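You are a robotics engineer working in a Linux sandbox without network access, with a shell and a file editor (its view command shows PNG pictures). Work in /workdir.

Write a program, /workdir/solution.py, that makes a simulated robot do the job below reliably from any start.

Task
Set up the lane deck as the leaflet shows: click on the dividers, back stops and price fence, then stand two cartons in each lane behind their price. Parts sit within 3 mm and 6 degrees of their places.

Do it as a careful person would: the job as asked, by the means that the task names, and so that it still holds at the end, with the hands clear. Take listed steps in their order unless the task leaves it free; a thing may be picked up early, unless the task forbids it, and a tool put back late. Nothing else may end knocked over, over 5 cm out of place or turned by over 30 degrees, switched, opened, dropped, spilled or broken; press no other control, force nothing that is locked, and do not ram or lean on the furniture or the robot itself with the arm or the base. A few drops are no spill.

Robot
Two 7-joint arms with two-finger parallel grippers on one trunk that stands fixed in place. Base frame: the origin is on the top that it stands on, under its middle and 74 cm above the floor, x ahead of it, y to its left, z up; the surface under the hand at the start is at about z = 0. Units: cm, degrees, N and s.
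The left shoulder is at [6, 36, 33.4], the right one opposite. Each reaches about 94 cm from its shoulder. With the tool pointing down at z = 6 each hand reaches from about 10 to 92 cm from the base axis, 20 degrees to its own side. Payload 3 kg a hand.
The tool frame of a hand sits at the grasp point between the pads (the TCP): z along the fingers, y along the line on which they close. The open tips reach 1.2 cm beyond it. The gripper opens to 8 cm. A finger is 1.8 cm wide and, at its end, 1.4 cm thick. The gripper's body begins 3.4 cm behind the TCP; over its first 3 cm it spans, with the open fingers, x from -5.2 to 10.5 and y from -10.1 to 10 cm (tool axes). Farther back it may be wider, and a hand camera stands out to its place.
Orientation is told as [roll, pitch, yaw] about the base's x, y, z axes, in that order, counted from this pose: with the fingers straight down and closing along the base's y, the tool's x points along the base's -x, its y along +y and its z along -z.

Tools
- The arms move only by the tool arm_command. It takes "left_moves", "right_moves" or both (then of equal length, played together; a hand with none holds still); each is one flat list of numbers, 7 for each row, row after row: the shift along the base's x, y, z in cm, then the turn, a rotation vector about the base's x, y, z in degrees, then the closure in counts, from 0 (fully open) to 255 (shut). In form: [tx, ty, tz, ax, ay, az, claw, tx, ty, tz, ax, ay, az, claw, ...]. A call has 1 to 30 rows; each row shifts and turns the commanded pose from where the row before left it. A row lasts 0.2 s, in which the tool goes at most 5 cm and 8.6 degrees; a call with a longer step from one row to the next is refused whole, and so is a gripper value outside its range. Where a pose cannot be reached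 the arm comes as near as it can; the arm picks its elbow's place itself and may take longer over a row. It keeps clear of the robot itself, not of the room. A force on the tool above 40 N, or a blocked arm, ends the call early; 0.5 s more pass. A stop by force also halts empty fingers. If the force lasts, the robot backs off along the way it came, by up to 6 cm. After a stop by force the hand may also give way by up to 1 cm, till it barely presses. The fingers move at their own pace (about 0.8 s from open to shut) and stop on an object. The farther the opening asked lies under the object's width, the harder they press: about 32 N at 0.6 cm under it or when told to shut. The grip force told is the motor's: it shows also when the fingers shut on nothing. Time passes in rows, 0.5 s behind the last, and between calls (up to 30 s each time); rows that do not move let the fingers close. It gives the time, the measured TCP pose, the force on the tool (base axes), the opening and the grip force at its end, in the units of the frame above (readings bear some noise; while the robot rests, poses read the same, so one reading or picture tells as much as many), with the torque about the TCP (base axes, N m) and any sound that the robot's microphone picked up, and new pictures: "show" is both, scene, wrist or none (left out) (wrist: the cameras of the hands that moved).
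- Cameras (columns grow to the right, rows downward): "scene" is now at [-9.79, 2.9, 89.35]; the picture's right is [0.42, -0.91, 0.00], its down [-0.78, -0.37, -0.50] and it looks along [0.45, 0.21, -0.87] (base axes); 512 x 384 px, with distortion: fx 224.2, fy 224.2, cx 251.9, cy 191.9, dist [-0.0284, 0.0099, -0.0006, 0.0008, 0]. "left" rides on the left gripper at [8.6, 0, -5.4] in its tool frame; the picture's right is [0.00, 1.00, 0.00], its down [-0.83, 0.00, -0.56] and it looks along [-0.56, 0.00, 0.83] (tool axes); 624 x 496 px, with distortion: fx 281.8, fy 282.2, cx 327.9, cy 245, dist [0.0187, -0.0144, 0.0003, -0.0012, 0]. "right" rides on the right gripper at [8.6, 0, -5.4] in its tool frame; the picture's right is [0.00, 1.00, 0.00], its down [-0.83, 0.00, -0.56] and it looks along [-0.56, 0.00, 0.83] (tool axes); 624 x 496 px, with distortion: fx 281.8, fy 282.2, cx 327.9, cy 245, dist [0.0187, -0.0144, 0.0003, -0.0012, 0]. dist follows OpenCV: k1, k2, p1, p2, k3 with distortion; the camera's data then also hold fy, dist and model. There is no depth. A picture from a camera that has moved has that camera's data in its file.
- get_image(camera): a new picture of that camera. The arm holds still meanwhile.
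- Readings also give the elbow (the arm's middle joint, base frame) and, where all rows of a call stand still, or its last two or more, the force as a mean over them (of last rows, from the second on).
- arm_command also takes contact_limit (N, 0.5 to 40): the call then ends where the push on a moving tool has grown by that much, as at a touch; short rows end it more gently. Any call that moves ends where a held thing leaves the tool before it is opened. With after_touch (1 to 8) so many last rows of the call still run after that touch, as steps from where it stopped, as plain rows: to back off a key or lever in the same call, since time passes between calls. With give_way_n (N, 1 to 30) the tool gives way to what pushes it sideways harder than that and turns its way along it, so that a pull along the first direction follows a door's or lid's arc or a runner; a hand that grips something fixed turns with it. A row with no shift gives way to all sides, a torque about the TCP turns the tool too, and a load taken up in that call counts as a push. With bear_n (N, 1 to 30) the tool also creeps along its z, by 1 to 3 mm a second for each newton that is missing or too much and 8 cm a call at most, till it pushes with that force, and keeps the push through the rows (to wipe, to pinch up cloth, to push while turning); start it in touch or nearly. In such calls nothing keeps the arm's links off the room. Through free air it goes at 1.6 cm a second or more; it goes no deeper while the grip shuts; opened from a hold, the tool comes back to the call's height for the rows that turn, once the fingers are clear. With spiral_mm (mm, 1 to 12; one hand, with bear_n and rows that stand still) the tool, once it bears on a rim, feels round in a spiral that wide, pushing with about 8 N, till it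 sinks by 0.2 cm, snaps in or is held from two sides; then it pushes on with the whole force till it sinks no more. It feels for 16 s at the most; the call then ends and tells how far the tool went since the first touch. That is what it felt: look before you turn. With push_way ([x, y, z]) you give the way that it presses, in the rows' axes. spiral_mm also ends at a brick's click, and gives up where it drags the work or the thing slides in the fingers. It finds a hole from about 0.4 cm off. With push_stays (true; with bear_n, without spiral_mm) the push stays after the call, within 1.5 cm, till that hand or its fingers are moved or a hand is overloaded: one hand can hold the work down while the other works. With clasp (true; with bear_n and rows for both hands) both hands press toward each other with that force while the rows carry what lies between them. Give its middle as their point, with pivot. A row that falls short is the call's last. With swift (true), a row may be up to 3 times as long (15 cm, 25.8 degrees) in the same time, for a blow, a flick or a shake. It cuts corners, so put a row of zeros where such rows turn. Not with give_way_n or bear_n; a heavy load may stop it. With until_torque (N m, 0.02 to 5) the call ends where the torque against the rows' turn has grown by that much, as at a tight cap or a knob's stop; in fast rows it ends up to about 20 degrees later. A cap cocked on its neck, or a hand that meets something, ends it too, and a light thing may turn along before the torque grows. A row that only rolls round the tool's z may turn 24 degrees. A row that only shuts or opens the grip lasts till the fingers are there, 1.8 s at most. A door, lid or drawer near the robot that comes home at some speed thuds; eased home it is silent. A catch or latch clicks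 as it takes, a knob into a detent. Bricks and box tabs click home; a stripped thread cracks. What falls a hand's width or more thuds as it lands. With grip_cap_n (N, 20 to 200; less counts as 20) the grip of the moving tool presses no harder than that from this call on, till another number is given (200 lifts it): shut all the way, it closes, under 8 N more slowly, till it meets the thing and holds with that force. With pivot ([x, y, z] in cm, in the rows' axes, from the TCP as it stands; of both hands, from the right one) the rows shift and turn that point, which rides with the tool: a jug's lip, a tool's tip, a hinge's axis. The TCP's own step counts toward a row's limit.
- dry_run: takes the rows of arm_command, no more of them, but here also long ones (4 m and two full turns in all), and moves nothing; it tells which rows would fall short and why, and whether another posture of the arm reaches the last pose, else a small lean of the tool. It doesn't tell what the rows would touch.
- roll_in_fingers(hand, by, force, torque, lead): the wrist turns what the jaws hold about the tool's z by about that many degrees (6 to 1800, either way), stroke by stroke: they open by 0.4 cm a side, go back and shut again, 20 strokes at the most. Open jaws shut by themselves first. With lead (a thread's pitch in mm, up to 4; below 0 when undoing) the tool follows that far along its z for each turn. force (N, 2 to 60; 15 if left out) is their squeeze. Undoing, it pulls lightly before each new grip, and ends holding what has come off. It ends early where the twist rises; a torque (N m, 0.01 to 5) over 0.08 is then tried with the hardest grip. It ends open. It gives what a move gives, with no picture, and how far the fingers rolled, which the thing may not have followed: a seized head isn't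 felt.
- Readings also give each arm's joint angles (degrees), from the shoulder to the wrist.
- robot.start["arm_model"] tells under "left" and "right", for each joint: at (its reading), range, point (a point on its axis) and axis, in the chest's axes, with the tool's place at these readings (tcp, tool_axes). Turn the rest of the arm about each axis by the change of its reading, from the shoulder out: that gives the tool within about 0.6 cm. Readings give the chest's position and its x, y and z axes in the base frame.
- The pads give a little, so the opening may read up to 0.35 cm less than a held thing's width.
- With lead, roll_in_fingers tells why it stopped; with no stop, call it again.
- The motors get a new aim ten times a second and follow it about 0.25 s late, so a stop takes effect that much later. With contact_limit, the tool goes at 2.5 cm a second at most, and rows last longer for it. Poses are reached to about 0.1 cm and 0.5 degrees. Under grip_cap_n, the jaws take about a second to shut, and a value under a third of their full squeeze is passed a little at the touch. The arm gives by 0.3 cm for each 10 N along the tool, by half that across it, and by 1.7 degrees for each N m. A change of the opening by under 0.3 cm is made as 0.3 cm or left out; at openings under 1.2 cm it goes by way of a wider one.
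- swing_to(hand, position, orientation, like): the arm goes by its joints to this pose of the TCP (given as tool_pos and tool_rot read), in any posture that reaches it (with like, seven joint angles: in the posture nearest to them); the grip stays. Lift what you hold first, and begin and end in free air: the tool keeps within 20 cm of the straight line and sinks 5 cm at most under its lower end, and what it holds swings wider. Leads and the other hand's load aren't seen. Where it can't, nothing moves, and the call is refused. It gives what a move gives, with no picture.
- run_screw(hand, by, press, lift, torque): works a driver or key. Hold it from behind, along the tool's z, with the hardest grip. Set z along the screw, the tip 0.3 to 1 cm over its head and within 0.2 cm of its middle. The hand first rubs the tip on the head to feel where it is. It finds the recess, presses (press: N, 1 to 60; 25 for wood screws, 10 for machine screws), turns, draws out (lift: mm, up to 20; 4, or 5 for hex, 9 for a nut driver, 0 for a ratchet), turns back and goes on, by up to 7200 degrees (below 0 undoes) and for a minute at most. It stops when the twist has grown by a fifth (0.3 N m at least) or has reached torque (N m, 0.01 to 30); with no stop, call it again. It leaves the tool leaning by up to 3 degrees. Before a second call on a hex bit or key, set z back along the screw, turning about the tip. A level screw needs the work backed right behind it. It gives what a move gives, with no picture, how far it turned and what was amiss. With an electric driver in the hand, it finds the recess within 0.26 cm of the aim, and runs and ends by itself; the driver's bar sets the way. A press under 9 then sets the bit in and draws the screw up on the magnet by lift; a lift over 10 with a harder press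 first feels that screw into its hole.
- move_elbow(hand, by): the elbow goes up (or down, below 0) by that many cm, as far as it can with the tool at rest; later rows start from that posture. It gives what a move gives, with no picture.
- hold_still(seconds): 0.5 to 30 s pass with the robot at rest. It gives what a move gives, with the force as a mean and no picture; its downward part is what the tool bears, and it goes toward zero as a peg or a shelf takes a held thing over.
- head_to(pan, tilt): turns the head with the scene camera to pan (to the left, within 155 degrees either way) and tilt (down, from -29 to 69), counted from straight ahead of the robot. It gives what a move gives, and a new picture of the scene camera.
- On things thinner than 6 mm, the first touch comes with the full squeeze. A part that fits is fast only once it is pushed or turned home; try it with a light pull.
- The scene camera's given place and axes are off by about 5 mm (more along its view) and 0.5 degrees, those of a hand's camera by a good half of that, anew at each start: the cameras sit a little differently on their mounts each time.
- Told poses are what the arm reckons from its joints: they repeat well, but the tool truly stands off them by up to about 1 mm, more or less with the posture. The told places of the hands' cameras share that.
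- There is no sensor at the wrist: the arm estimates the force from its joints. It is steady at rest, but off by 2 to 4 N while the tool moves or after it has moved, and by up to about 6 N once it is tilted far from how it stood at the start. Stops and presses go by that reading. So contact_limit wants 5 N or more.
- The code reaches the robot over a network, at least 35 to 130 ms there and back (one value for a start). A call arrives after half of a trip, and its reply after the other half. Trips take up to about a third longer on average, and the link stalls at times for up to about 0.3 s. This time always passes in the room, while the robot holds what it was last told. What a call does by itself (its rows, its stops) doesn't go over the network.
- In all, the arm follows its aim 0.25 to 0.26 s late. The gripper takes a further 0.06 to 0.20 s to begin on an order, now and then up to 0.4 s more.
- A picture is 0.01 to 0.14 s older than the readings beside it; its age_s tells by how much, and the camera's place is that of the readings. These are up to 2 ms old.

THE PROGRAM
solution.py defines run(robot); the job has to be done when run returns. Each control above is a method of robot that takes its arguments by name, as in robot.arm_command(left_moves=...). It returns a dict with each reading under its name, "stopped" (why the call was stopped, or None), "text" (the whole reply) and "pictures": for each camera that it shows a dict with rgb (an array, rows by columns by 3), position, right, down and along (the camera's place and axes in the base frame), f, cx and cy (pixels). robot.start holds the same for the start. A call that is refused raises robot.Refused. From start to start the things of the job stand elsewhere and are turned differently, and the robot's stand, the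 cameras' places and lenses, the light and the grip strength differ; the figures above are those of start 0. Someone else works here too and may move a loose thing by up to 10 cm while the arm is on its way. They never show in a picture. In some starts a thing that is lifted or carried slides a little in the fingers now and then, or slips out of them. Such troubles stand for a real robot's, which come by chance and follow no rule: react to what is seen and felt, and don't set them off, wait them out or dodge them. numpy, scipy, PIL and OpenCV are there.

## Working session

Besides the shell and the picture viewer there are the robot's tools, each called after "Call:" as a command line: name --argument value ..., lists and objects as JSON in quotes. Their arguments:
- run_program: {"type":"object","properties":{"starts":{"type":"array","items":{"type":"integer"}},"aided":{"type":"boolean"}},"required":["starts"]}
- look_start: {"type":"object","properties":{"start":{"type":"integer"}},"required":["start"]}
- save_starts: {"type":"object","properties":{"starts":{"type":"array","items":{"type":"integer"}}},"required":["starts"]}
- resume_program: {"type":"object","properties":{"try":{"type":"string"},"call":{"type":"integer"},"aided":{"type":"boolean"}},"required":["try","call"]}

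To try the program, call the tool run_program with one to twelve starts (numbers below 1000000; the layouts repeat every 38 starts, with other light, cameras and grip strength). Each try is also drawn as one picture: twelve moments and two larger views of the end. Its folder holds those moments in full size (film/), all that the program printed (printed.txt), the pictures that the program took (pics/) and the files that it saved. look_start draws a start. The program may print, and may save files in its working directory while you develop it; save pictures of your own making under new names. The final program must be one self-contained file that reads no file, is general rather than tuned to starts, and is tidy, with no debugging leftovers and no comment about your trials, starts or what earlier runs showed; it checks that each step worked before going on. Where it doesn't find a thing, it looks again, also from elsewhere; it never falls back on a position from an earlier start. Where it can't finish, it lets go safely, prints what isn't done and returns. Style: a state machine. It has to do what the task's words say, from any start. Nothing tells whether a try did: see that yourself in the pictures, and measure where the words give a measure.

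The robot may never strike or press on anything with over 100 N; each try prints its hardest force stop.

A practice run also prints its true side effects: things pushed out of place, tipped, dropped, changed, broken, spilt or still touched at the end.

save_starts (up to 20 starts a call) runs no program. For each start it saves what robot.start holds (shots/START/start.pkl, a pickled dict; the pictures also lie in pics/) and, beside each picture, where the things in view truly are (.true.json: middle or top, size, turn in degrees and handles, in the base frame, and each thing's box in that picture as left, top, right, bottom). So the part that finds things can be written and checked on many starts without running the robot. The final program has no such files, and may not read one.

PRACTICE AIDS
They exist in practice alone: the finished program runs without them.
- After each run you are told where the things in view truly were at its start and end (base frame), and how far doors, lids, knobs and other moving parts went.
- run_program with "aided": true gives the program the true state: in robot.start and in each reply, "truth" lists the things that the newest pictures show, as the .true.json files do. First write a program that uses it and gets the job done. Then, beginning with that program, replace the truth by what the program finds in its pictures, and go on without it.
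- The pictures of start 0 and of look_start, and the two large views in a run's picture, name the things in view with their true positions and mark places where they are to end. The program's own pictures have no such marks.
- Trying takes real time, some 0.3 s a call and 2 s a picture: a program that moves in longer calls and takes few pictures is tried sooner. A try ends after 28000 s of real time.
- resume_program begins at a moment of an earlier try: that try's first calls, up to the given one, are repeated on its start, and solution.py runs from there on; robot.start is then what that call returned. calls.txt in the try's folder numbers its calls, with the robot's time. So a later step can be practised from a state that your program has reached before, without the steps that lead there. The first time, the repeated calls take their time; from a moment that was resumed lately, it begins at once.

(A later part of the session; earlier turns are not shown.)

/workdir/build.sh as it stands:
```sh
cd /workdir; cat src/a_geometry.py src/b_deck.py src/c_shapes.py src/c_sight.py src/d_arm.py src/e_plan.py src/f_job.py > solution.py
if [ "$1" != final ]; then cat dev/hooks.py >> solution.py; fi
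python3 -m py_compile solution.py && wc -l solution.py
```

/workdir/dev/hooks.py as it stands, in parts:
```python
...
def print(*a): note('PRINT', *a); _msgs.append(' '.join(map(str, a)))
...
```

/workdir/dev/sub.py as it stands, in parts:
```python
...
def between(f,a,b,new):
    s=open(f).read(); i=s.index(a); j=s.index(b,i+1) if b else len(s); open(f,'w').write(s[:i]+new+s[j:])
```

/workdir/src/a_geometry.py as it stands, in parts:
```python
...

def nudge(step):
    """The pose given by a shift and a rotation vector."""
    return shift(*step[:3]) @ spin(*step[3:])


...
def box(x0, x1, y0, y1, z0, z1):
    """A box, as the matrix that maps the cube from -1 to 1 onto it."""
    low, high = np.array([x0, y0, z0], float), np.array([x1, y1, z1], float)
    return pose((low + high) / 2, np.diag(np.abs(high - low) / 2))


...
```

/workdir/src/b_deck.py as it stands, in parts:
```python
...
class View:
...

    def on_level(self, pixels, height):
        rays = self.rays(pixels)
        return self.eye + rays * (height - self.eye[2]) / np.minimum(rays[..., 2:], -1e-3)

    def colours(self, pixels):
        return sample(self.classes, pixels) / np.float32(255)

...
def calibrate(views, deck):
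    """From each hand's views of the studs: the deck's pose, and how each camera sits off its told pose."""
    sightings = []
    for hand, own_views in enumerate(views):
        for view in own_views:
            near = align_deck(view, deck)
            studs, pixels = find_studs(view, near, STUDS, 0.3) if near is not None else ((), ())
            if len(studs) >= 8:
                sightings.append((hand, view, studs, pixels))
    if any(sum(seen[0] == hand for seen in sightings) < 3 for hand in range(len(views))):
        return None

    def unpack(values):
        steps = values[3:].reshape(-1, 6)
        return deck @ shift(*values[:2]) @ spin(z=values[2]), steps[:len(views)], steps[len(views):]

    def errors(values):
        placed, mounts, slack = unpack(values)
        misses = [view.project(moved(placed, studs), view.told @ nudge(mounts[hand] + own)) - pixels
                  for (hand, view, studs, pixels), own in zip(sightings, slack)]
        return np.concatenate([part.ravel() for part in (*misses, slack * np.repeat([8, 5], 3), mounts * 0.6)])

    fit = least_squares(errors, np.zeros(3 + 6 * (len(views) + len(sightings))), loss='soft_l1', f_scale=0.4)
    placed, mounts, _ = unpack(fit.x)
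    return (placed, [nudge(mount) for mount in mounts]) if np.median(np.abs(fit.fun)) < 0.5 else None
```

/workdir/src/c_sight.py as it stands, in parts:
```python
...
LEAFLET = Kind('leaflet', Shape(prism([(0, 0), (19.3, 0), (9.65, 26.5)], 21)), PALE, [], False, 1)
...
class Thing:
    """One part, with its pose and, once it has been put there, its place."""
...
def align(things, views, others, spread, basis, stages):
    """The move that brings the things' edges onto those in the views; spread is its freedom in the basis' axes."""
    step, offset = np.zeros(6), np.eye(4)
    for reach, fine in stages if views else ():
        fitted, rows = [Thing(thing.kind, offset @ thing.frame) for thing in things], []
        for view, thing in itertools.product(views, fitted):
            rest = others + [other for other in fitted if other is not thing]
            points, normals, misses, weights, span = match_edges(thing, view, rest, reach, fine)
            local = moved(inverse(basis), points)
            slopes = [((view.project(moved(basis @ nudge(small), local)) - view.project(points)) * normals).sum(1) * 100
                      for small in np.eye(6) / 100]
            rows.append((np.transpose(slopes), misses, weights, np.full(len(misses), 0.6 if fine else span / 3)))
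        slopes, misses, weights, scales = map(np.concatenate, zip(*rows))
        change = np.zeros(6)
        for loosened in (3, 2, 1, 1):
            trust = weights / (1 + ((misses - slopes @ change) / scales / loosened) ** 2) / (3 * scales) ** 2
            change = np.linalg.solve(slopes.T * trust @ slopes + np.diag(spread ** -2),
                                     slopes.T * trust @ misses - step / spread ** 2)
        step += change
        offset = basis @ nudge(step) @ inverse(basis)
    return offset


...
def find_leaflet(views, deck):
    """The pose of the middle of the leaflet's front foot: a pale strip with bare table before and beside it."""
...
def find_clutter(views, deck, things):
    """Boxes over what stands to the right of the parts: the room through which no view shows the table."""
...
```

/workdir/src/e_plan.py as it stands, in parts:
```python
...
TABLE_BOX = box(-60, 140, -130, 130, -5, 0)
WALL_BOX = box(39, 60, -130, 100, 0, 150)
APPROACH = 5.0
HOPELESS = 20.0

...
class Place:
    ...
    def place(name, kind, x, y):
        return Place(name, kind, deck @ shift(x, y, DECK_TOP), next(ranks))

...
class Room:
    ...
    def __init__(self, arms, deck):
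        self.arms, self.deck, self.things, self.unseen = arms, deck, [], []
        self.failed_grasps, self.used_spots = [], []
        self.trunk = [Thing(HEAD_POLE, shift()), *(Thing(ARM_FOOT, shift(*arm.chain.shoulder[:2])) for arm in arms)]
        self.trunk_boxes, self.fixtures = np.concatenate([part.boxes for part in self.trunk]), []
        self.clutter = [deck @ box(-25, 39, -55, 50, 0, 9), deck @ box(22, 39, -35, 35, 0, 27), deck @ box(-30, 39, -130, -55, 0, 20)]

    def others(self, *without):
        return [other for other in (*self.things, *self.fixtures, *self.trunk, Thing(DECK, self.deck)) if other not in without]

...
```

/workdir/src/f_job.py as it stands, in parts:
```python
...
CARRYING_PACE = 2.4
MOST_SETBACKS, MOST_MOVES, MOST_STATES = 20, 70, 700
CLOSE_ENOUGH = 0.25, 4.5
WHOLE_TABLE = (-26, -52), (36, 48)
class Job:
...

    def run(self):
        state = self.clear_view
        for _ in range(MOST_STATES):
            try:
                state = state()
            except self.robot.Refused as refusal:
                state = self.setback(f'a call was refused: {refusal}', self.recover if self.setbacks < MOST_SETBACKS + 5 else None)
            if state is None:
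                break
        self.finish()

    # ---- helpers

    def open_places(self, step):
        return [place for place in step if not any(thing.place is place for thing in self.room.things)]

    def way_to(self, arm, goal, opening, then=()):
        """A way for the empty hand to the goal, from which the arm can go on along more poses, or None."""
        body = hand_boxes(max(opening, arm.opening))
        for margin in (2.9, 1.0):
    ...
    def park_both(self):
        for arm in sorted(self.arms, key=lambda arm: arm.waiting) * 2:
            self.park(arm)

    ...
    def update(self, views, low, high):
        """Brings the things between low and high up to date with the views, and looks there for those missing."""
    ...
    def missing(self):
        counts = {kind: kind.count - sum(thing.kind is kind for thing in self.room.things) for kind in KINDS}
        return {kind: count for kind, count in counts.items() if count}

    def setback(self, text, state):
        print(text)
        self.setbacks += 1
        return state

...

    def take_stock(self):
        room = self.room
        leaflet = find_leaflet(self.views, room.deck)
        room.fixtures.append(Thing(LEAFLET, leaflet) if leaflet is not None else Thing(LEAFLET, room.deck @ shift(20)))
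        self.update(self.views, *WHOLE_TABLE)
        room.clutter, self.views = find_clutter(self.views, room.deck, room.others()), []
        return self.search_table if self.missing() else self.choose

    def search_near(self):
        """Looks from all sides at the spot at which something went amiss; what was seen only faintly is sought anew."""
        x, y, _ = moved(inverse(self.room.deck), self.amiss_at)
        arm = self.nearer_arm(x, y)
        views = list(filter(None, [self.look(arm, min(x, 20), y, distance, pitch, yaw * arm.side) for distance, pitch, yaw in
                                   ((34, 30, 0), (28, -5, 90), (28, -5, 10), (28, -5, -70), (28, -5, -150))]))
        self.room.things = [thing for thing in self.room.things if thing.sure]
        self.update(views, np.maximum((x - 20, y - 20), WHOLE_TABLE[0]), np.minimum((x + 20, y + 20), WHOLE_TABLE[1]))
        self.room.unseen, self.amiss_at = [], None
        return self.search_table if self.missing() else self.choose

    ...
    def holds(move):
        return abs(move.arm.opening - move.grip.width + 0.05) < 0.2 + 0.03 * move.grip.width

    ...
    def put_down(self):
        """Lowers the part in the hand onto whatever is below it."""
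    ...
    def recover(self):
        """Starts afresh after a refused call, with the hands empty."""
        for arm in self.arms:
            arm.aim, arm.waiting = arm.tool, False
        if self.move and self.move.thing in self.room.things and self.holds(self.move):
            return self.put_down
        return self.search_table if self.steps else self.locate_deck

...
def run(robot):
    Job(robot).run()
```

```bash
cd /workdir && sed -n 271,560p src/f_job.py
```

```text
    def can_end(self, move):
        self.make_ready(move.arm)
        return bool(self.way_to(move.arm, self.room.hover(move), move.grip.after, [move.goal @ move.hold] * 3))

    def feasible(self, move):
        arm, room = move.arm, self.room
        onward = [move.end] if move.end is not None else \
            room.route(arm, move.grasp, room.hover(move), move.body, room.obstacles(move.thing), 1.0)
        if not onward:
            return False
        self.make_ready(arm)
        ending = onward[-1] if isinstance(move, Push) else move.goal @ move.hold
        return bool(self.way_to(arm, move.grip.backed(move.grasp), move.grip.before, [move.grasp] * 3 + onward + [ending] * 3))

    def approach(self):
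        """Looks at the part from close by, and brings the fingers beside it."""
        move, room = self.move, self.room
        arm, thing = move.arm, move.thing
        views = []
        if thing.kind is FENCE:
            views = list(filter(None, [self.look(arm, *moved(inverse(room.deck), thing.middle)[:2], 26, 15)]))
        beside = move.grip.backed(move.grasp), move.grip.before
        if not (self.travel(arm, *beside) or self.travel(arm, arm.ready) and self.travel(arm, *beside)):
            return self.failed_grasp('the hand did not get there')
        views.append(arm.picture(room.deck))
        if not (thing.in_lane and agreement(thing, views, room.others(thing))[0] > 0.25):
            seen, score = relocate(thing, views, room.others(thing))
            if score < 0.45 or not seen.is_at(thing.frame, 0.8, 8):
                return self.failed_grasp('it is not where it was seen')
            thing.frame, thing.sure = seen.frame, True
        for other in room.things:
            if not other.place and np.linalg.norm(other.middle - thing.middle) < 18:
                score, shown = agreement(other, views[-1:], room.others(other))
                if score < 0 and shown > 0.6:
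                    return self.lose('it is not where it was seen', other)
        if not self.close_in(move):
            return self.failed_grasp('the fingers met something')
        return self.push if isinstance(move, Push) else self.grip

    @staticmethod
    def close_in(move):
        """Takes the fingers the last of the way to the part; if they meet something, they go back."""
        arm = move.arm
        arrived = arm.go(move.grip.backed(move.grasp, 3), 1.0, contact_limit=8) and arm.go(move.grasp, 0.5, contact_limit=8)
        if not arrived and apart(arm.tool, move.grasp)[0] > 0.3:
            arm.go(move.grip.backed(arm.aim), 1.5)
            return False
        return True

    def failed_grasp(self, text):
        self.room.failed_grasps.append((self.move.arm, self.move.grasp))
        return self.lose(text, self.move.thing)

    def push(self):
        move = self.move
        move.arm.go(move.end, 0.5, contact_limit=8)
        move.arm.go(line(move.arm.aim, move.grasp, 0.5)[0])
        move.arm.go(raised(move.arm.aim, APPROACH), 1.5)
        self.room.failed_grasps.append((move.arm, move.grasp))
        move.thing.frame = move.goal
        return self.lose('it had to be pushed into the open', move.thing)

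    def nudge(self):
        """Shifts a carton by as much as it was seen to be off, without lifting it out of its lane."""
        move, arm = self.move, self.move.arm
        move.place.nudges += 1
        if not (self.travel(arm, move.grip.backed(move.grasp), move.grip.before) and self.close_in(move)):
            return self.failed_grasp('the fingers met something')
        arm.move_fingers(0)
        end = move.goal @ inverse(move.thing.frame) @ arm.tool
        for tool in (raised(arm.tool, 0.3), raised(end, 0.3), end) if self.holds(move) else ():
            arm.go(tool, 0.3, contact_limit=7)
        return self.release

    def grip(self):
        move = self.move
        move.arm.move_fingers(0)
        if self.holds(move):
            move.thing.place, move.tool_at_lift = None, move.arm.tool
            move.hold = inverse(move.thing.frame) @ move.arm.tool
            return self.carry
        self.let_go(move)
        return self.failed_grasp('the grip missed it')

    @staticmethod
    def holds(move):
        return abs(move.arm.opening - move.grip.width + 0.05) < 0.2 + 0.03 * move.grip.width

    @staticmethod
    def let_go(move):
        move.arm.last_sound = None
        move.arm.move_fingers(move.grip.after)
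        move.arm.go(move.grip.backed(move.arm.aim), 1.5)

    def dropped(self):
        move = self.move
        back = move.thing.frame[:3, 3] - move.held[:3, 3]
        move.thing.frame = shift(*unit(back) * min(5, np.linalg.norm(back))) @ move.held
        self.let_go(move)
        return self.lose('it slipped from the fingers', move.thing)

    def way_on(self, move):
        """The way for the loaded hand to just over the move's goal, or None."""
        arm, room = move.arm, self.room
        return room.route(arm, arm.tool, room.hover(move), move.body, room.obstacles(move.thing), 1.0, arm.joints, CARRYING_PACE)

    def carry(self):
        move, arm = self.move, self.move.arm
        path = self.way_on(move)
        arrived = path is not None and arm.follow(path)
        if not self.holds(move):
            return self.dropped
        if not arrived:
            arm.go(raised(arm.aim, 3), 1.0, contact_limit=8)
            return self.setback(f'{move.thing.kind.name}: its way is barred', self.reroute)
        arm.raise_elbow()
        return self.aim

    def aim(self):
        """Sees in one picture how the part sits in the fingers and where its place is."""
        move, room = self.move, self.room
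        arm, others, unseen = move.arm, room.others(move.thing), move.goal @ move.hold
        view = arm.picture(room.deck)
        seen = in_hand(Thing(move.thing.kind, move.held), [view], others, arm.tool, move.tool_at_lift)
        move.hold = inverse(seen.frame) @ arm.tool if seen else move.hold
        move.target = move.goal @ move.hold
        if isinstance(move, Handover):
            self.views = [view]
            return self.take_over
        if move.place and seen:
            fixed = [other for other in others if other.kind is DECK or other.place and other.kind not in CARTONS]
            move.target = deck_offset(view, fixed, [seen, *(other for other in others if other not in fixed)]) @ move.target
        if move.thing.kind in CARTONS:
            # A carton's edges are soft, so a small miss is as likely to lie in the picture as in the grip.
            miss = (unseen - move.target)[:2, 3]
            move.target = shift(*0.4 * miss * (np.abs(miss) < 0.42)) @ move.target
        if apart(arm.tool, move.target)[1] > 3 and not room.fits(move):
            return self.setback(f'{move.thing.kind.name}: it has swung in the fingers', self.reroute)
        return self.click if move.place and move.thing.kind not in CARTONS else self.stand

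    def take_over(self):
        """The other hand grips the part by its top; then the first one lets go and leaves."""
        given = self.move
        given.arm.waiting = True
        taken = self.reach_for(given)
        if taken and self.close_in(taken):
            taken.arm.move_fingers(0)
            self.let_go(given if self.holds(taken) else taken)
        self.move = taken if taken and given.arm.claw < 255 else given
        given.arm.waiting = False
        self.park(self.move.arm.partner)
        if not self.holds(self.move):
            return self.dropped
        if self.move is given:
            self.room.failed_grasps += [(taken.arm, taken.grasp)] if taken else []
            return self.setback(f'{given.thing.kind.name}: the other hand did not get it', self.reroute)
        taken.hold, taken.tool_at_lift = inverse(given.thing.frame) @ taken.arm.tool, taken.arm.tool
        return self.reroute

    def reach_for(self, given):
        """Brings the free hand before the part in the other one; gives its move, or None."""
        room, giver, arm, thing = self.room, given.arm, given.arm.partner, given.thing
        for _ in range(3):
            thing.frame = expected = given.held
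            move = next((move for move in room.receptions(given)
                         if self.way_to(arm, move.grip.backed(move.grasp), move.grip.before, [move.grasp] * 3)), None)
            if move is None or not self.travel(arm, move.grip.backed(move.grasp), move.grip.before):
                break
            views, others = self.views + [arm.picture(room.deck)], room.others(thing) + [giver.hand_as_thing()]
            thing.frame = (in_hand(thing, views, others, giver.tool, given.tool_at_lift) or thing).frame
            given.hold = inverse(thing.frame) @ giver.tool
            if thing.is_at(expected, 0.6, 6):
                return move
        return None

    def click(self):
        move, arm = self.move, self.move.arm
        arm.last_sound = None

        def height():
            return arm.tool[2, 3] - move.target[2, 3]

        if arm.go(raised(move.target, STUD_HEIGHT + 0.3), 0.5, contact_limit=8):
            arm.send(line(arm.aim, raised(move.target, 0.3), 0.2))
        if arm.last_sound != 'snap' and height() < 0.48:
            arm.press()
        elif arm.last_sound != 'snap' and height() < 1.8:
            arm.feel_round()
        if arm.last_sound != 'snap' and height() < 0.6 and self.holds(move):
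            self.press_anew(move)
        if arm.last_sound == 'snap':
            return self.release
        if not self.holds(move):
            return self.dropped
        arm.go(self.room.hover(move), 0.5)
        move.tries += 1
        self.amiss_at = move.goal[:3, 3] if move.tries > 1 else None
        return self.setback(f'the {move.place.name} did not click', self.aim if move.tries < 2 else self.reroute)

    def press_anew(self, move):
        """Lets the part settle on its studs, and presses it with a new grip."""
        arm = move.arm
        arm.move_fingers(move.grip.after)
        move.hold = move.grip.tool
        arm.go(raised(move.goal @ move.hold, 0.3), 0.3, contact_limit=8)
        arm.move_fingers(0)
        if self.holds(move) and arm.last_sound != 'snap':
            arm.press()

    def stand(self):
        """Lowers the part till it touches; if it lands on an edge in its lane, it is tried a little beside."""
        move, arm = self.move, self.move.arm
        height = arm.tool[2, 3] - move.target[2, 3]
        for ahead in (0, 0.15, -0.15) if move.place else (0,):
            target = shift(*ahead * self.room.deck[:3, 0]) @ move.target
            if arm.go(raised(target, height), 0.5, contact_limit=7) and arm.go(raised(target, 1.2), 0.5, contact_limit=7):
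                arm.go(raised(target, min(0, (move.goal @ move.grip.tool - target)[2, 3]) - 0.08), 0.3, contact_limit=7)
            if not self.holds(move):
                return self.dropped
            if arm.tool[2, 3] - target[2, 3] < (0.6 if move.place else 2.0):
                return self.release
            arm.go(raised(target, height), 1.0)
        self.amiss_at = move.goal[:3, 3]
        return self.setback(f'the {move.thing.kind.name} met something', self.reroute)

    def reroute(self):
        """Finds another end for the move of the part in the hand."""
        move = self.move
        if not self.holds(move):
            return self.dropped
        move.thing.frame = move.held
        for other in self.room.onward(move) if move.tries < 5 else ():
            path = self.way_on(other)
            if path and move.arm.can_follow(path + [other.goal @ other.hold] * 3):
                other.tries, other.tool_at_lift = move.tries + 1, move.tool_at_lift
                self.move = other
                return self.carry
        return self.put_down

    def put_down(self):
        """Lowers the part in the hand onto whatever is below it."""
        move, arm, obstacles = self.move, self.move.arm, self.room.obstacles(self.move.thing)
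        move.thing.frame = move.held
        path = line(arm.tool, raised(arm.tool, -move.thing.lowest), 0.3)
        clear = itertools.takewhile(lambda tool: clearance([tool @ move.grip.hand_after], obstacles)[0] > 0.4, path)
        arm.follow(list(clear), contact_limit=7)
        self.let_go(move)
        return self.lose('it was put down where it hung', move.thing)

    def release(self):
        move = self.move
        move.thing.frame, move.thing.place = move.goal, move.place
        self.room.used_spots.append(move.goal[:3, 3])
        self.inspected = [thing for thing in self.inspected if thing is not move.thing]
        self.let_go(move)
        return self.choose if move.thing.upright else self.lose('it was laid down', move.thing)

    def recover(self):
        """Starts afresh after a refused call, with the hands empty."""
        for arm in self.arms:
            arm.aim, arm.waiting = arm.tool, False
        if self.move and self.move.thing in self.room.things and self.holds(self.move):
            return self.put_down
        return self.search_table if self.steps else self.locate_deck

    def finish(self):
        if self.room:
            self.park_both()
        left = [place.name for step in self.steps for place in self.open_places(step)]
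        print('not done: ' + ', '.join(left) if left else 'the lane deck is set up' if self.steps else 'nothing is done')


def run(robot):
    Job(robot).run()
```

```bash
cd /workdir && cat > tmp/e11.py <<'EOF'
from dev.sub import *
G='src/a_geometry.py'
sub(G,'def nudge(step):','def stepped(step):')
sub(B,'nudge(mounts[hand] + own)','stepped(mounts[hand] + own)')
sub(B,'[nudge(mount) for','[stepped(mount) for')
sub(S,'basis @ nudge(small)','basis @ stepped(small)')
sub(S,'basis @ nudge(step)','basis @ stepped(step)')
between(B,'    def on_level','    def colours','')
sub(P,"""        self.clutter = [deck @ box(-25, 39, -55, 50, 0, 9), deck @ box(22, 39, -35, 35, 0, 27), deck @ box(-30, 39, -130, -55, 0, 20)]
""","""        self.clutter = [deck @ box(-25, 39, -55, 50, 0, 9), deck @ BACK_BOX, deck @ box(-30, 39, -130, -55, 0, 20)]
""")
sub(P,"WALL_BOX = box(39, 60, -130, 100, 0, 150)\n","WALL_BOX = box(39, 60, -130, 100, 0, 150)\nBACK_BOX = box(22, 39, -35, 35, 0, 27)\n")
between(J,"    def take_stock","    def search_near",'''    def take_stock(self):
        """Finds the leaflet, the parts and the clutter; with no leaflet seen, the hands stay off the table's back."""
        room, leaflet = self.room, find_leaflet(self.views, self.room.deck)
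        room.fixtures = [] if leaflet is None else [Thing(LEAFLET, leaflet)]
        self.update(self.views, *WHOLE_TABLE)
        room.clutter, self.views = find_clutter(self.views, room.deck, room.others()), []
        room.clutter += [] if room.fixtures else [room.deck @ BACK_BOX]
        return self.search_table if self.missing() else self.choose

''')
sub(J,"MOST_SETBACKS, MOST_MOVES, MOST_STATES = 20, 70, 700","MOST_SETBACKS, MOST_MOVES, MOST_STATES = 40, 90, 1000")
between(J,"    def run(self):","    # ---- helpers",'''    def run(self):
        state = self.clear_view
        for _ in range(MOST_STATES):
            try:
                state = state()
            except (self.robot.Refused, ValueError) as trouble:
                state = self.setback(f'a step failed: {trouble}', self.recover)
            if state is None or self.setbacks > MOST_SETBACKS + 5:
                break
        self.finish()

''')
between(J,"    def recover(self):","def run(robot)",'''    def recover(self):
        """Starts afresh after a step that failed, with the hands empty."""
        for arm in self.arms:
            arm.aim, arm.waiting = arm.tool, False
        if self.carrying():
            return self.put_down
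        return self.search_table if self.steps else self.locate_deck

    def finish(self):
        """Empties and clears the hands, and tells what is not done."""
        try:
            if self.carrying():
                self.put_down()
            if self.room:
                self.park_both()
        except (self.robot.Refused, ValueError) as trouble:
            print(f'the hands may not be clear: {trouble}')
        left = [place.name for step in self.steps for place in self.open_places(step)]
        if left or not self.steps:
            print('not done:', ', '.join(left) or 'all of the job')
        else:
            print('the lane deck is set up')


''')
sub(J,'''    @staticmethod
    def let_go(move):''','''    def carrying(self):
        move = self.move
        return move and move.tool_at_lift is not None and move.thing in self.room.things and self.holds(move)

    @staticmethod
    def let_go(move):''')
EOF
python3 -m tmp.e11 && sh build.sh && cp -r src bak/src_13 && awk 'length>120 {print FILENAME":"FNR": "$0}' src/a*.py src/b*.py src/c*.py src/d*.py
```

```text
2280 solution.py
src/b_deck.py:95:         outside = (np.abs(moved(spin(z=-yaw), patch)) - np.diag(DECK_BOX)[:3]).max(-1, where=[True, True, False], initial=-9)
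src/b_deck.py:109:     pixels = view.project(moved(deck, grid(np.arange(-16, 16, cell), np.arange(-24, 24, cell), [DECK_TOP + 0.3])[:, :, 0]))
src/b_deck.py:133:         if min(left, top) < 0 or right > view.size[0] or bottom > view.size[1] or not view.free[top:bottom, left:right].all():
src/b_deck.py:141:             peak = [(a - c) / (a - 2 * b + c) / 2 for a, b, c in (match[row, column - 1:column + 2], match[row - 1:row + 2, column])]
src/c_sight.py:161:         return any((other.kind.shape.depth(moved(inverse(other.frame), inner)) > 0.25 * (other.kind is DECK)).mean() > share
src/c_sight.py:162:                    for other in others if np.linalg.norm(self.middle - other.middle) < self.kind.shape.radius + other.kind.shape.radius)
src/c_sight.py:187:     normals *= np.where(((view.project(points + 0.05 * (first + second)) - pixels) * normals).sum(1) < 0, -1, 1)[:, None]
src/c_sight.py:188:     outline = np.isinf(thing.kind.shape.hit(thing.frame, view.eye, view.rays(pixels + 1.2 * normals))) & ~facing[keep].all(1)
src/c_sight.py:229:             slopes = [((view.project(moved(basis @ stepped(small), local)) - view.project(points)) * normals).sum(1) * 100
src/c_sight.py:260:         colour = classes[np.arange(len(classes)), kind.paint[seen]] + classes[:, PALE] * (0.6 if kind.colour != PALE and kind.colour != DARK else 0)
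src/c_sight.py:285:     worth = [sample(view.free, view.project(corners)).mean() ** 2 / np.linalg.norm(view.eye - thing.middle) for view in views]
src/c_sight.py:306:     fits = [refine(Thing(thing.kind, thing.frame @ shift(ahead)), views, others, stages=COARSE[1:] + FINE) for ahead in (0, 0.45, -0.45)]
src/c_sight.py:326:     """For each cell over a piece of the table, the colours that the views give it: new ones, and those of what is behind."""
src/c_sight.py:347:         return (np.einsum('...c,c', self.new, colours, dtype=np.float32) - 2 * against) / (self.new.sum(-1, np.float32) + against + 128)
src/c_sight.py:365:         cells = np.round((self.probes @ frames[..., :3, :3].swapaxes(-1, -2) + frames[..., None, :3, 3]) / self.volume.CELL)
src/c_sight.py:422:             if not any(guess.is_at(frame, 1.5, 25) for other in guesses for frame in (other.frame, upended(other).frame)) \
src/c_sight.py:428:         """The guess fitted to the views, and its score; pale and dark parts need edges, as the room has their colours too."""
src/c_sight.py:444:             thing.frame = right_way_up(thing, self.views, self.known + [other for other in found if other is not thing]).frame
src/c_sight.py:486:         patches = grid((-0.8, 0, 0.8), [side * (CARTON_WIDTH / 2 + 0.01)], np.array((0.3, 0.5, 1.5, 1.7)) * thing.kind.shape.middle[2])
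src/c_sight.py:490:             chroma = np.linalg.norm(sample(view.tones, view.project(points))[:, 1:] - (0.08, 0), axis=1).reshape(3, 2, 2).mean((0, 2))
src/c_sight.py:535:     """The held thing where the views show it, or None: it may have sunk between the pads, and swung if it hangs to a side."""
src/d_arm.py:60:             turn = turn @ (np.eye(3) + np.sin(angles[:, index]) * cross + (1 - np.cos(angles[:, index])) * (cross @ cross))
src/d_arm.py:179:         return Thing(Kind('hand', Shape(*(moved(part, CUBE) for part in hand_boxes(self.opening))), PALE, [], False, 1), self.tool)
src/d_arm.py:216:                 self.aim = pose((self.tool if distance > 0.07 else self.aim)[:3, 3], (self.tool if angle > 0.55 else self.aim)[:3, :3])
```

```bash
cd /workdir && awk 'length>120 {print FILENAME":"FNR": "$0}' src/e*.py src/f*.py; sed -n 260,272p src/e_plan.py
```

```text
src/e_plan.py:38:     return [Grip(grip.tool, width, grip.cost + (math.acos(min(1, -grip.tool[2, 2])) / math.radians(30)) ** 2, grip.tool[2, :3], openings)
src/e_plan.py:45:     DIVIDER: top_grips(DIVIDER, Y, 0.3, [(x, 0, z, abs(x) / 2 + z - 3.1) for x in ALONG_DIVIDER for z in (3.1, 3.6, 4.1)], 45),
src/e_plan.py:48:     FENCE: top_grips(FENCE, X, 0.3, [(-0.65, y, z, z - 2.9 + abs(y) / 4) for y in ALONG_FENCE for z in (2.9, 3.4, 3.9)], 30)}
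src/e_plan.py:50:     DIVIDER: grips(DIVIDER, Y, 0.3, [(x, 0, z, abs(x) / 8 + z / 2 - 1.3) for x in (*ALONG_DIVIDER, -5.5, 5.5) for z in (2.6, 3.6)])
src/e_plan.py:52:     + [grip for side in (1, -1) for grip in grips(DIVIDER, Z, FOOT, [(x, 1.5 * side, FOOT / 2, 1) for x in (*ALONG_DIVIDER, -5.2, 5.2)],
src/e_plan.py:55:     + grips(STOP, Y, 4.2, [(0.4, 0, 0.4, 0), (1.0, 0, 0.4, 0.4), (-0.7, 0, 0.6, 0.2), (-1.4, 0, 0.6, 0.5), (-1.1, 0, 3, 1), (-1.1, 0, 5, 1)])
src/e_plan.py:61:     + grips(FENCE, spin(y=27)[2, :3], 3.75, [(-0.95, y, 1.21, abs(y) / 4 + 2) for y in ALONG_FENCE], [0], spin(y=27)[0, :3])}
src/e_plan.py:65:     TOP_GRIPS[carton] = (top_grips(carton, Y, CARTON_WIDTH, [(0, 0, height - down, 1.3 - down) for down in (1.3, 0.7, 0.2, -0.1)], 45)
src/e_plan.py:69:         grips(carton, Y, CARTON_WIDTH, [(x * depth, 0, z, abs(x)) for x in (0, -0.25, 0.25, -0.5, 0.5) for z in (0.9, height / 2, height - 0.9)])
src/e_plan.py:70:         + grips(carton, X, depth, [(0, y, z, abs(y) / 6) for y in (0, -1.7, 1.7) for z in (0.9, height / 2, height - 0.9)]))
src/e_plan.py:177:         return [other for other in (*self.things, *self.fixtures, *self.trunk, Thing(DECK, self.deck)) if other not in without]
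src/e_plan.py:201:                 costs[left] += (6 - clearance(np.concatenate([links, poses[:, None] @ hands[left]], 1), cramping, far=6)) / 3
src/e_plan.py:211:             return np.minimum(clearance(bodies, boxes[~tall], margin + 0.1), clearance(bodies, boxes[tall], margin + 0.1) + slack)
src/e_plan.py:237:         gaps = clearance([raised(move.goal, height) @ move.thing.kind.shape.boxes for height in heights], self.obstacles(move.thing))
src/e_plan.py:254:             costs = cost + goal_costs + self.reach_costs(arm, goals @ grip.tool, [grip] * len(goals), self.obstacles(thing), False)
src/e_plan.py:255:             found += [Move(arm, thing, grip, goal, place, cost) for goal, cost in zip(goals, costs) if np.isfinite(cost)]
src/e_plan.py:261:             arm, thing, [(cost, grip) for cost, grip in self.takes(arm, thing, options) if grip.stands], goals, goal_costs)]
src/e_plan.py:264:         """The moves that bring the standing thing to the place, the cheapest first; what clicks is held over its studs."""
src/e_plan.py:266:         costs = np.array([apart(thing.frame, goal)[1] / 120 for goal in goals]) + apart(thing.frame, place.frame)[0] / 15
src/e_plan.py:270:                 takes = [(cost + grip.cost, grip) for cost, grip in takes if (np.abs(grip.tool[:2, 3]) < (2.1, 3.7)).all()]
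src/e_plan.py:284:         for last in itertools.islice(filter(can_end, self.placings(thing, place, True)[:40]), 12) if len(frames) else ():
src/e_plan.py:285:             taking = self.reach_costs(last.arm, frames @ last.grip.tool, [last.grip] * len(frames), self.obstacles(thing))
src/e_plan.py:313:         tips = [pose(rotation=Rotation.align_vectors([-Z], [unit(between + bias * top.tool[:3, 2])])[0].as_matrix()) for bias in (0, 1)]
src/e_plan.py:316:         frames = np.array([shift(*point) @ turn for point in grid((26, 36, 44), (-12, 0, 12), (14, 20)).reshape(-1, 3) for turn in turns])
src/e_plan.py:317:         costs = cost + frames[:, 2, 3] / 6 + self.reach_costs(giver, frames @ grip.tool, [grip] * len(frames), obstacles, False)
src/e_plan.py:323:         links = [arm.chain.link_boxes(arm.chain.solve(frames @ one.tool)[0]) for arm, one in ((giver, grip), (giver.partner, top))]
src/e_plan.py:325:         return [Handover(giver, thing, grip, frames[at], None, costs[at]) for at in np.argsort(costs)[:3] if np.isfinite(costs[at])]
src/e_plan.py:330:         moves = [Move(arm, thing, grip, thing.frame, None, cost / 2) for cost, grip in self.takes(arm, thing, TOP_GRIPS[thing.kind])]
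src/e_plan.py:342:         spots = np.array([(x, y, yaw) for x in (-14, -6, 2, 9, 12, 15) for y in range(-42, 43, 6) for yaw in range(-180, 180, 45)])
src/e_plan.py:344:         gaps = clearance(frames[:, None] @ thing.kind.shape.boxes, [*self.obstacles(thing)[1:], *self.trunk_boxes], far=6)
src/e_plan.py:358:             ways = [(0, aside, 1.55 + lean / 100, lean, 0) for lean in (0, 3, 6, 10, 14, 18) for aside in (0, -1.5, 1.5, -3, 3)]
src/e_plan.py:368:                 gaps = [clearance(lane[:, None] @ fingers.hand_before, frame @ thing.kind.shape.boxes, 1) for lane in lanes]
src/e_plan.py:374:             for distance in np.arange(1.5, 12, 0.5 if thing.kind is FENCE else 1.5) if np.isfinite(start_costs).any() else ():
src/e_plan.py:380:                 afterwards = min([HOPELESS, *(cost for arm in self.arms for cost, _ in self.suppose(thing, goal, self.takes, arm, thing))])
src/e_plan.py:382:                     costs = costs + self.reach_costs(arm, ends, [fingers] * len(lanes), obstacles) + afterwards + distance / 10
src/e_plan.py:383:                     found += [Push(arm, thing, fingers, start, end, goal, cost + abs(moved(inverse(course), end[:3, 3])[1]) / 5)
src/e_plan.py:384:                               for start, end, cost in zip(starts, ends, costs) if np.isfinite(cost) and apart(start, end)[0] > 1]
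src/e_plan.py:402:             yield from cheapest_first([move for arm in self.arms for move in self.handovers(arm, thing, self.takes(arm, thing))])[:12]
src/e_plan.py:407:         moves = cheapest_first([move for arm in self.arms for move in self.endings(arm, thing, self.takes(arm, thing), *spots)])
src/e_plan.py:410:             if len(tried) < 8 and not any(np.less(apart(move.goal, goal), (15, 30)).all() for goal in [thing.frame, *tried]):
src/e_plan.py:413:                     yield from [other for other in moves if other.goal is move.goal or np.allclose(other.goal, move.goal)][:3]
src/e_plan.py:424:         on_deck = [thing for thing in loose if clearance([thing.boxes], [self.deck @ DECK_BOX @ np.diag((1, 1, 12, 1))])[0] < 0]
src/e_plan.py:425:         intruders = [thing for thing in on_deck if clearance([thing.boxes], place.frame @ place.kind.shape.boxes)[0] < 0.1]
src/e_plan.py:446:         movable = loose + [thing for thing in self.things if thing.kind in CARTONS and thing.place and thing.place.rank > place.rank]
src/e_plan.py:463:             yield from cheapest_first(self.endings(arm, thing, takes, *self.spots(thing, pose(rotation=tip[:3, :3]), avoided)))[:10]
src/e_plan.py:474:         costs[clearance(tools[:, None] @ hand_boxes(FULL_OPENING), [*self.obstacles(), *self.trunk_boxes]) < 2.5] = np.inf
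src/f_job.py:102:             if thing.place and score > 0.2 and seen.is_at(thing.place.frame, *(CLOSE_ENOUGH if thing.in_lane else (0.35, 5))):
src/f_job.py:124:         return max(self.open_places(self.current_step()), key=lambda place: any(map(place.just_missed_by, self.room.things)))
src/f_job.py:140:             arm.follow(line(arm.tool, high) + arm.chain.sweep(high, arm.rest, arm.joints, arm.chain.solve([arm.rest])[0][0]))
src/f_job.py:193:         views = list(filter(None, [self.look(arm, min(x, 20), y, distance, pitch, yaw * arm.side) for distance, pitch, yaw in
src/f_job.py:247:                 return self.setback(f'the {place.name} may stand a little off, and there is no room to grip it', self.choose)
src/f_job.py:284:         return bool(self.way_to(arm, move.grip.backed(move.grasp), move.grip.before, [move.grasp] * 3 + onward + [ending] * 3))
src/f_job.py:315:         arrived = arm.go(move.grip.backed(move.grasp, 3), 1.0, contact_limit=8) and arm.go(move.grasp, 0.5, contact_limit=8)
src/f_job.py:380:         return room.route(arm, arm.tool, room.hover(move), move.body, room.obstacles(move.thing), 1.0, arm.joints, CARRYING_PACE)
src/f_job.py:407:             move.target = deck_offset(view, fixed, [seen, *(other for other in others if other not in fixed)]) @ move.target
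src/f_job.py:491:             if arm.go(raised(target, height), 0.5, contact_limit=7) and arm.go(raised(target, 1.2), 0.5, contact_limit=7):
        return [move for arm in self.arms for move in self.endings(
            arm, thing, [(cost, grip) for cost, grip in self.takes(arm, thing, options) if grip.stands], goals, goal_costs)]

    def placings(self, thing, place, from_anywhere=False):
        """The moves that bring the standing thing to the place, the cheapest first; what clicks is held over its studs."""
        goals, found = np.array(place.kind.twins(place.frame)), []
        costs = np.array([apart(thing.frame, goal)[1] / 120 for goal in goals]) + apart(thing.frame, place.frame)[0] / 15
        for arm in self.arms:
            takes = [(grip.cost, grip) for grip in TOP_GRIPS[thing.kind]] if from_anywhere else self.takes(arm, thing)
            if thing.kind not in CARTONS:
                takes = [(cost + grip.cost, grip) for cost, grip in takes if (np.abs(grip.tool[:2, 3]) < (2.1, 3.7)).all()]
            found += self.endings(arm, thing, takes, goals, costs, place)
        return cheapest_first(found)
```

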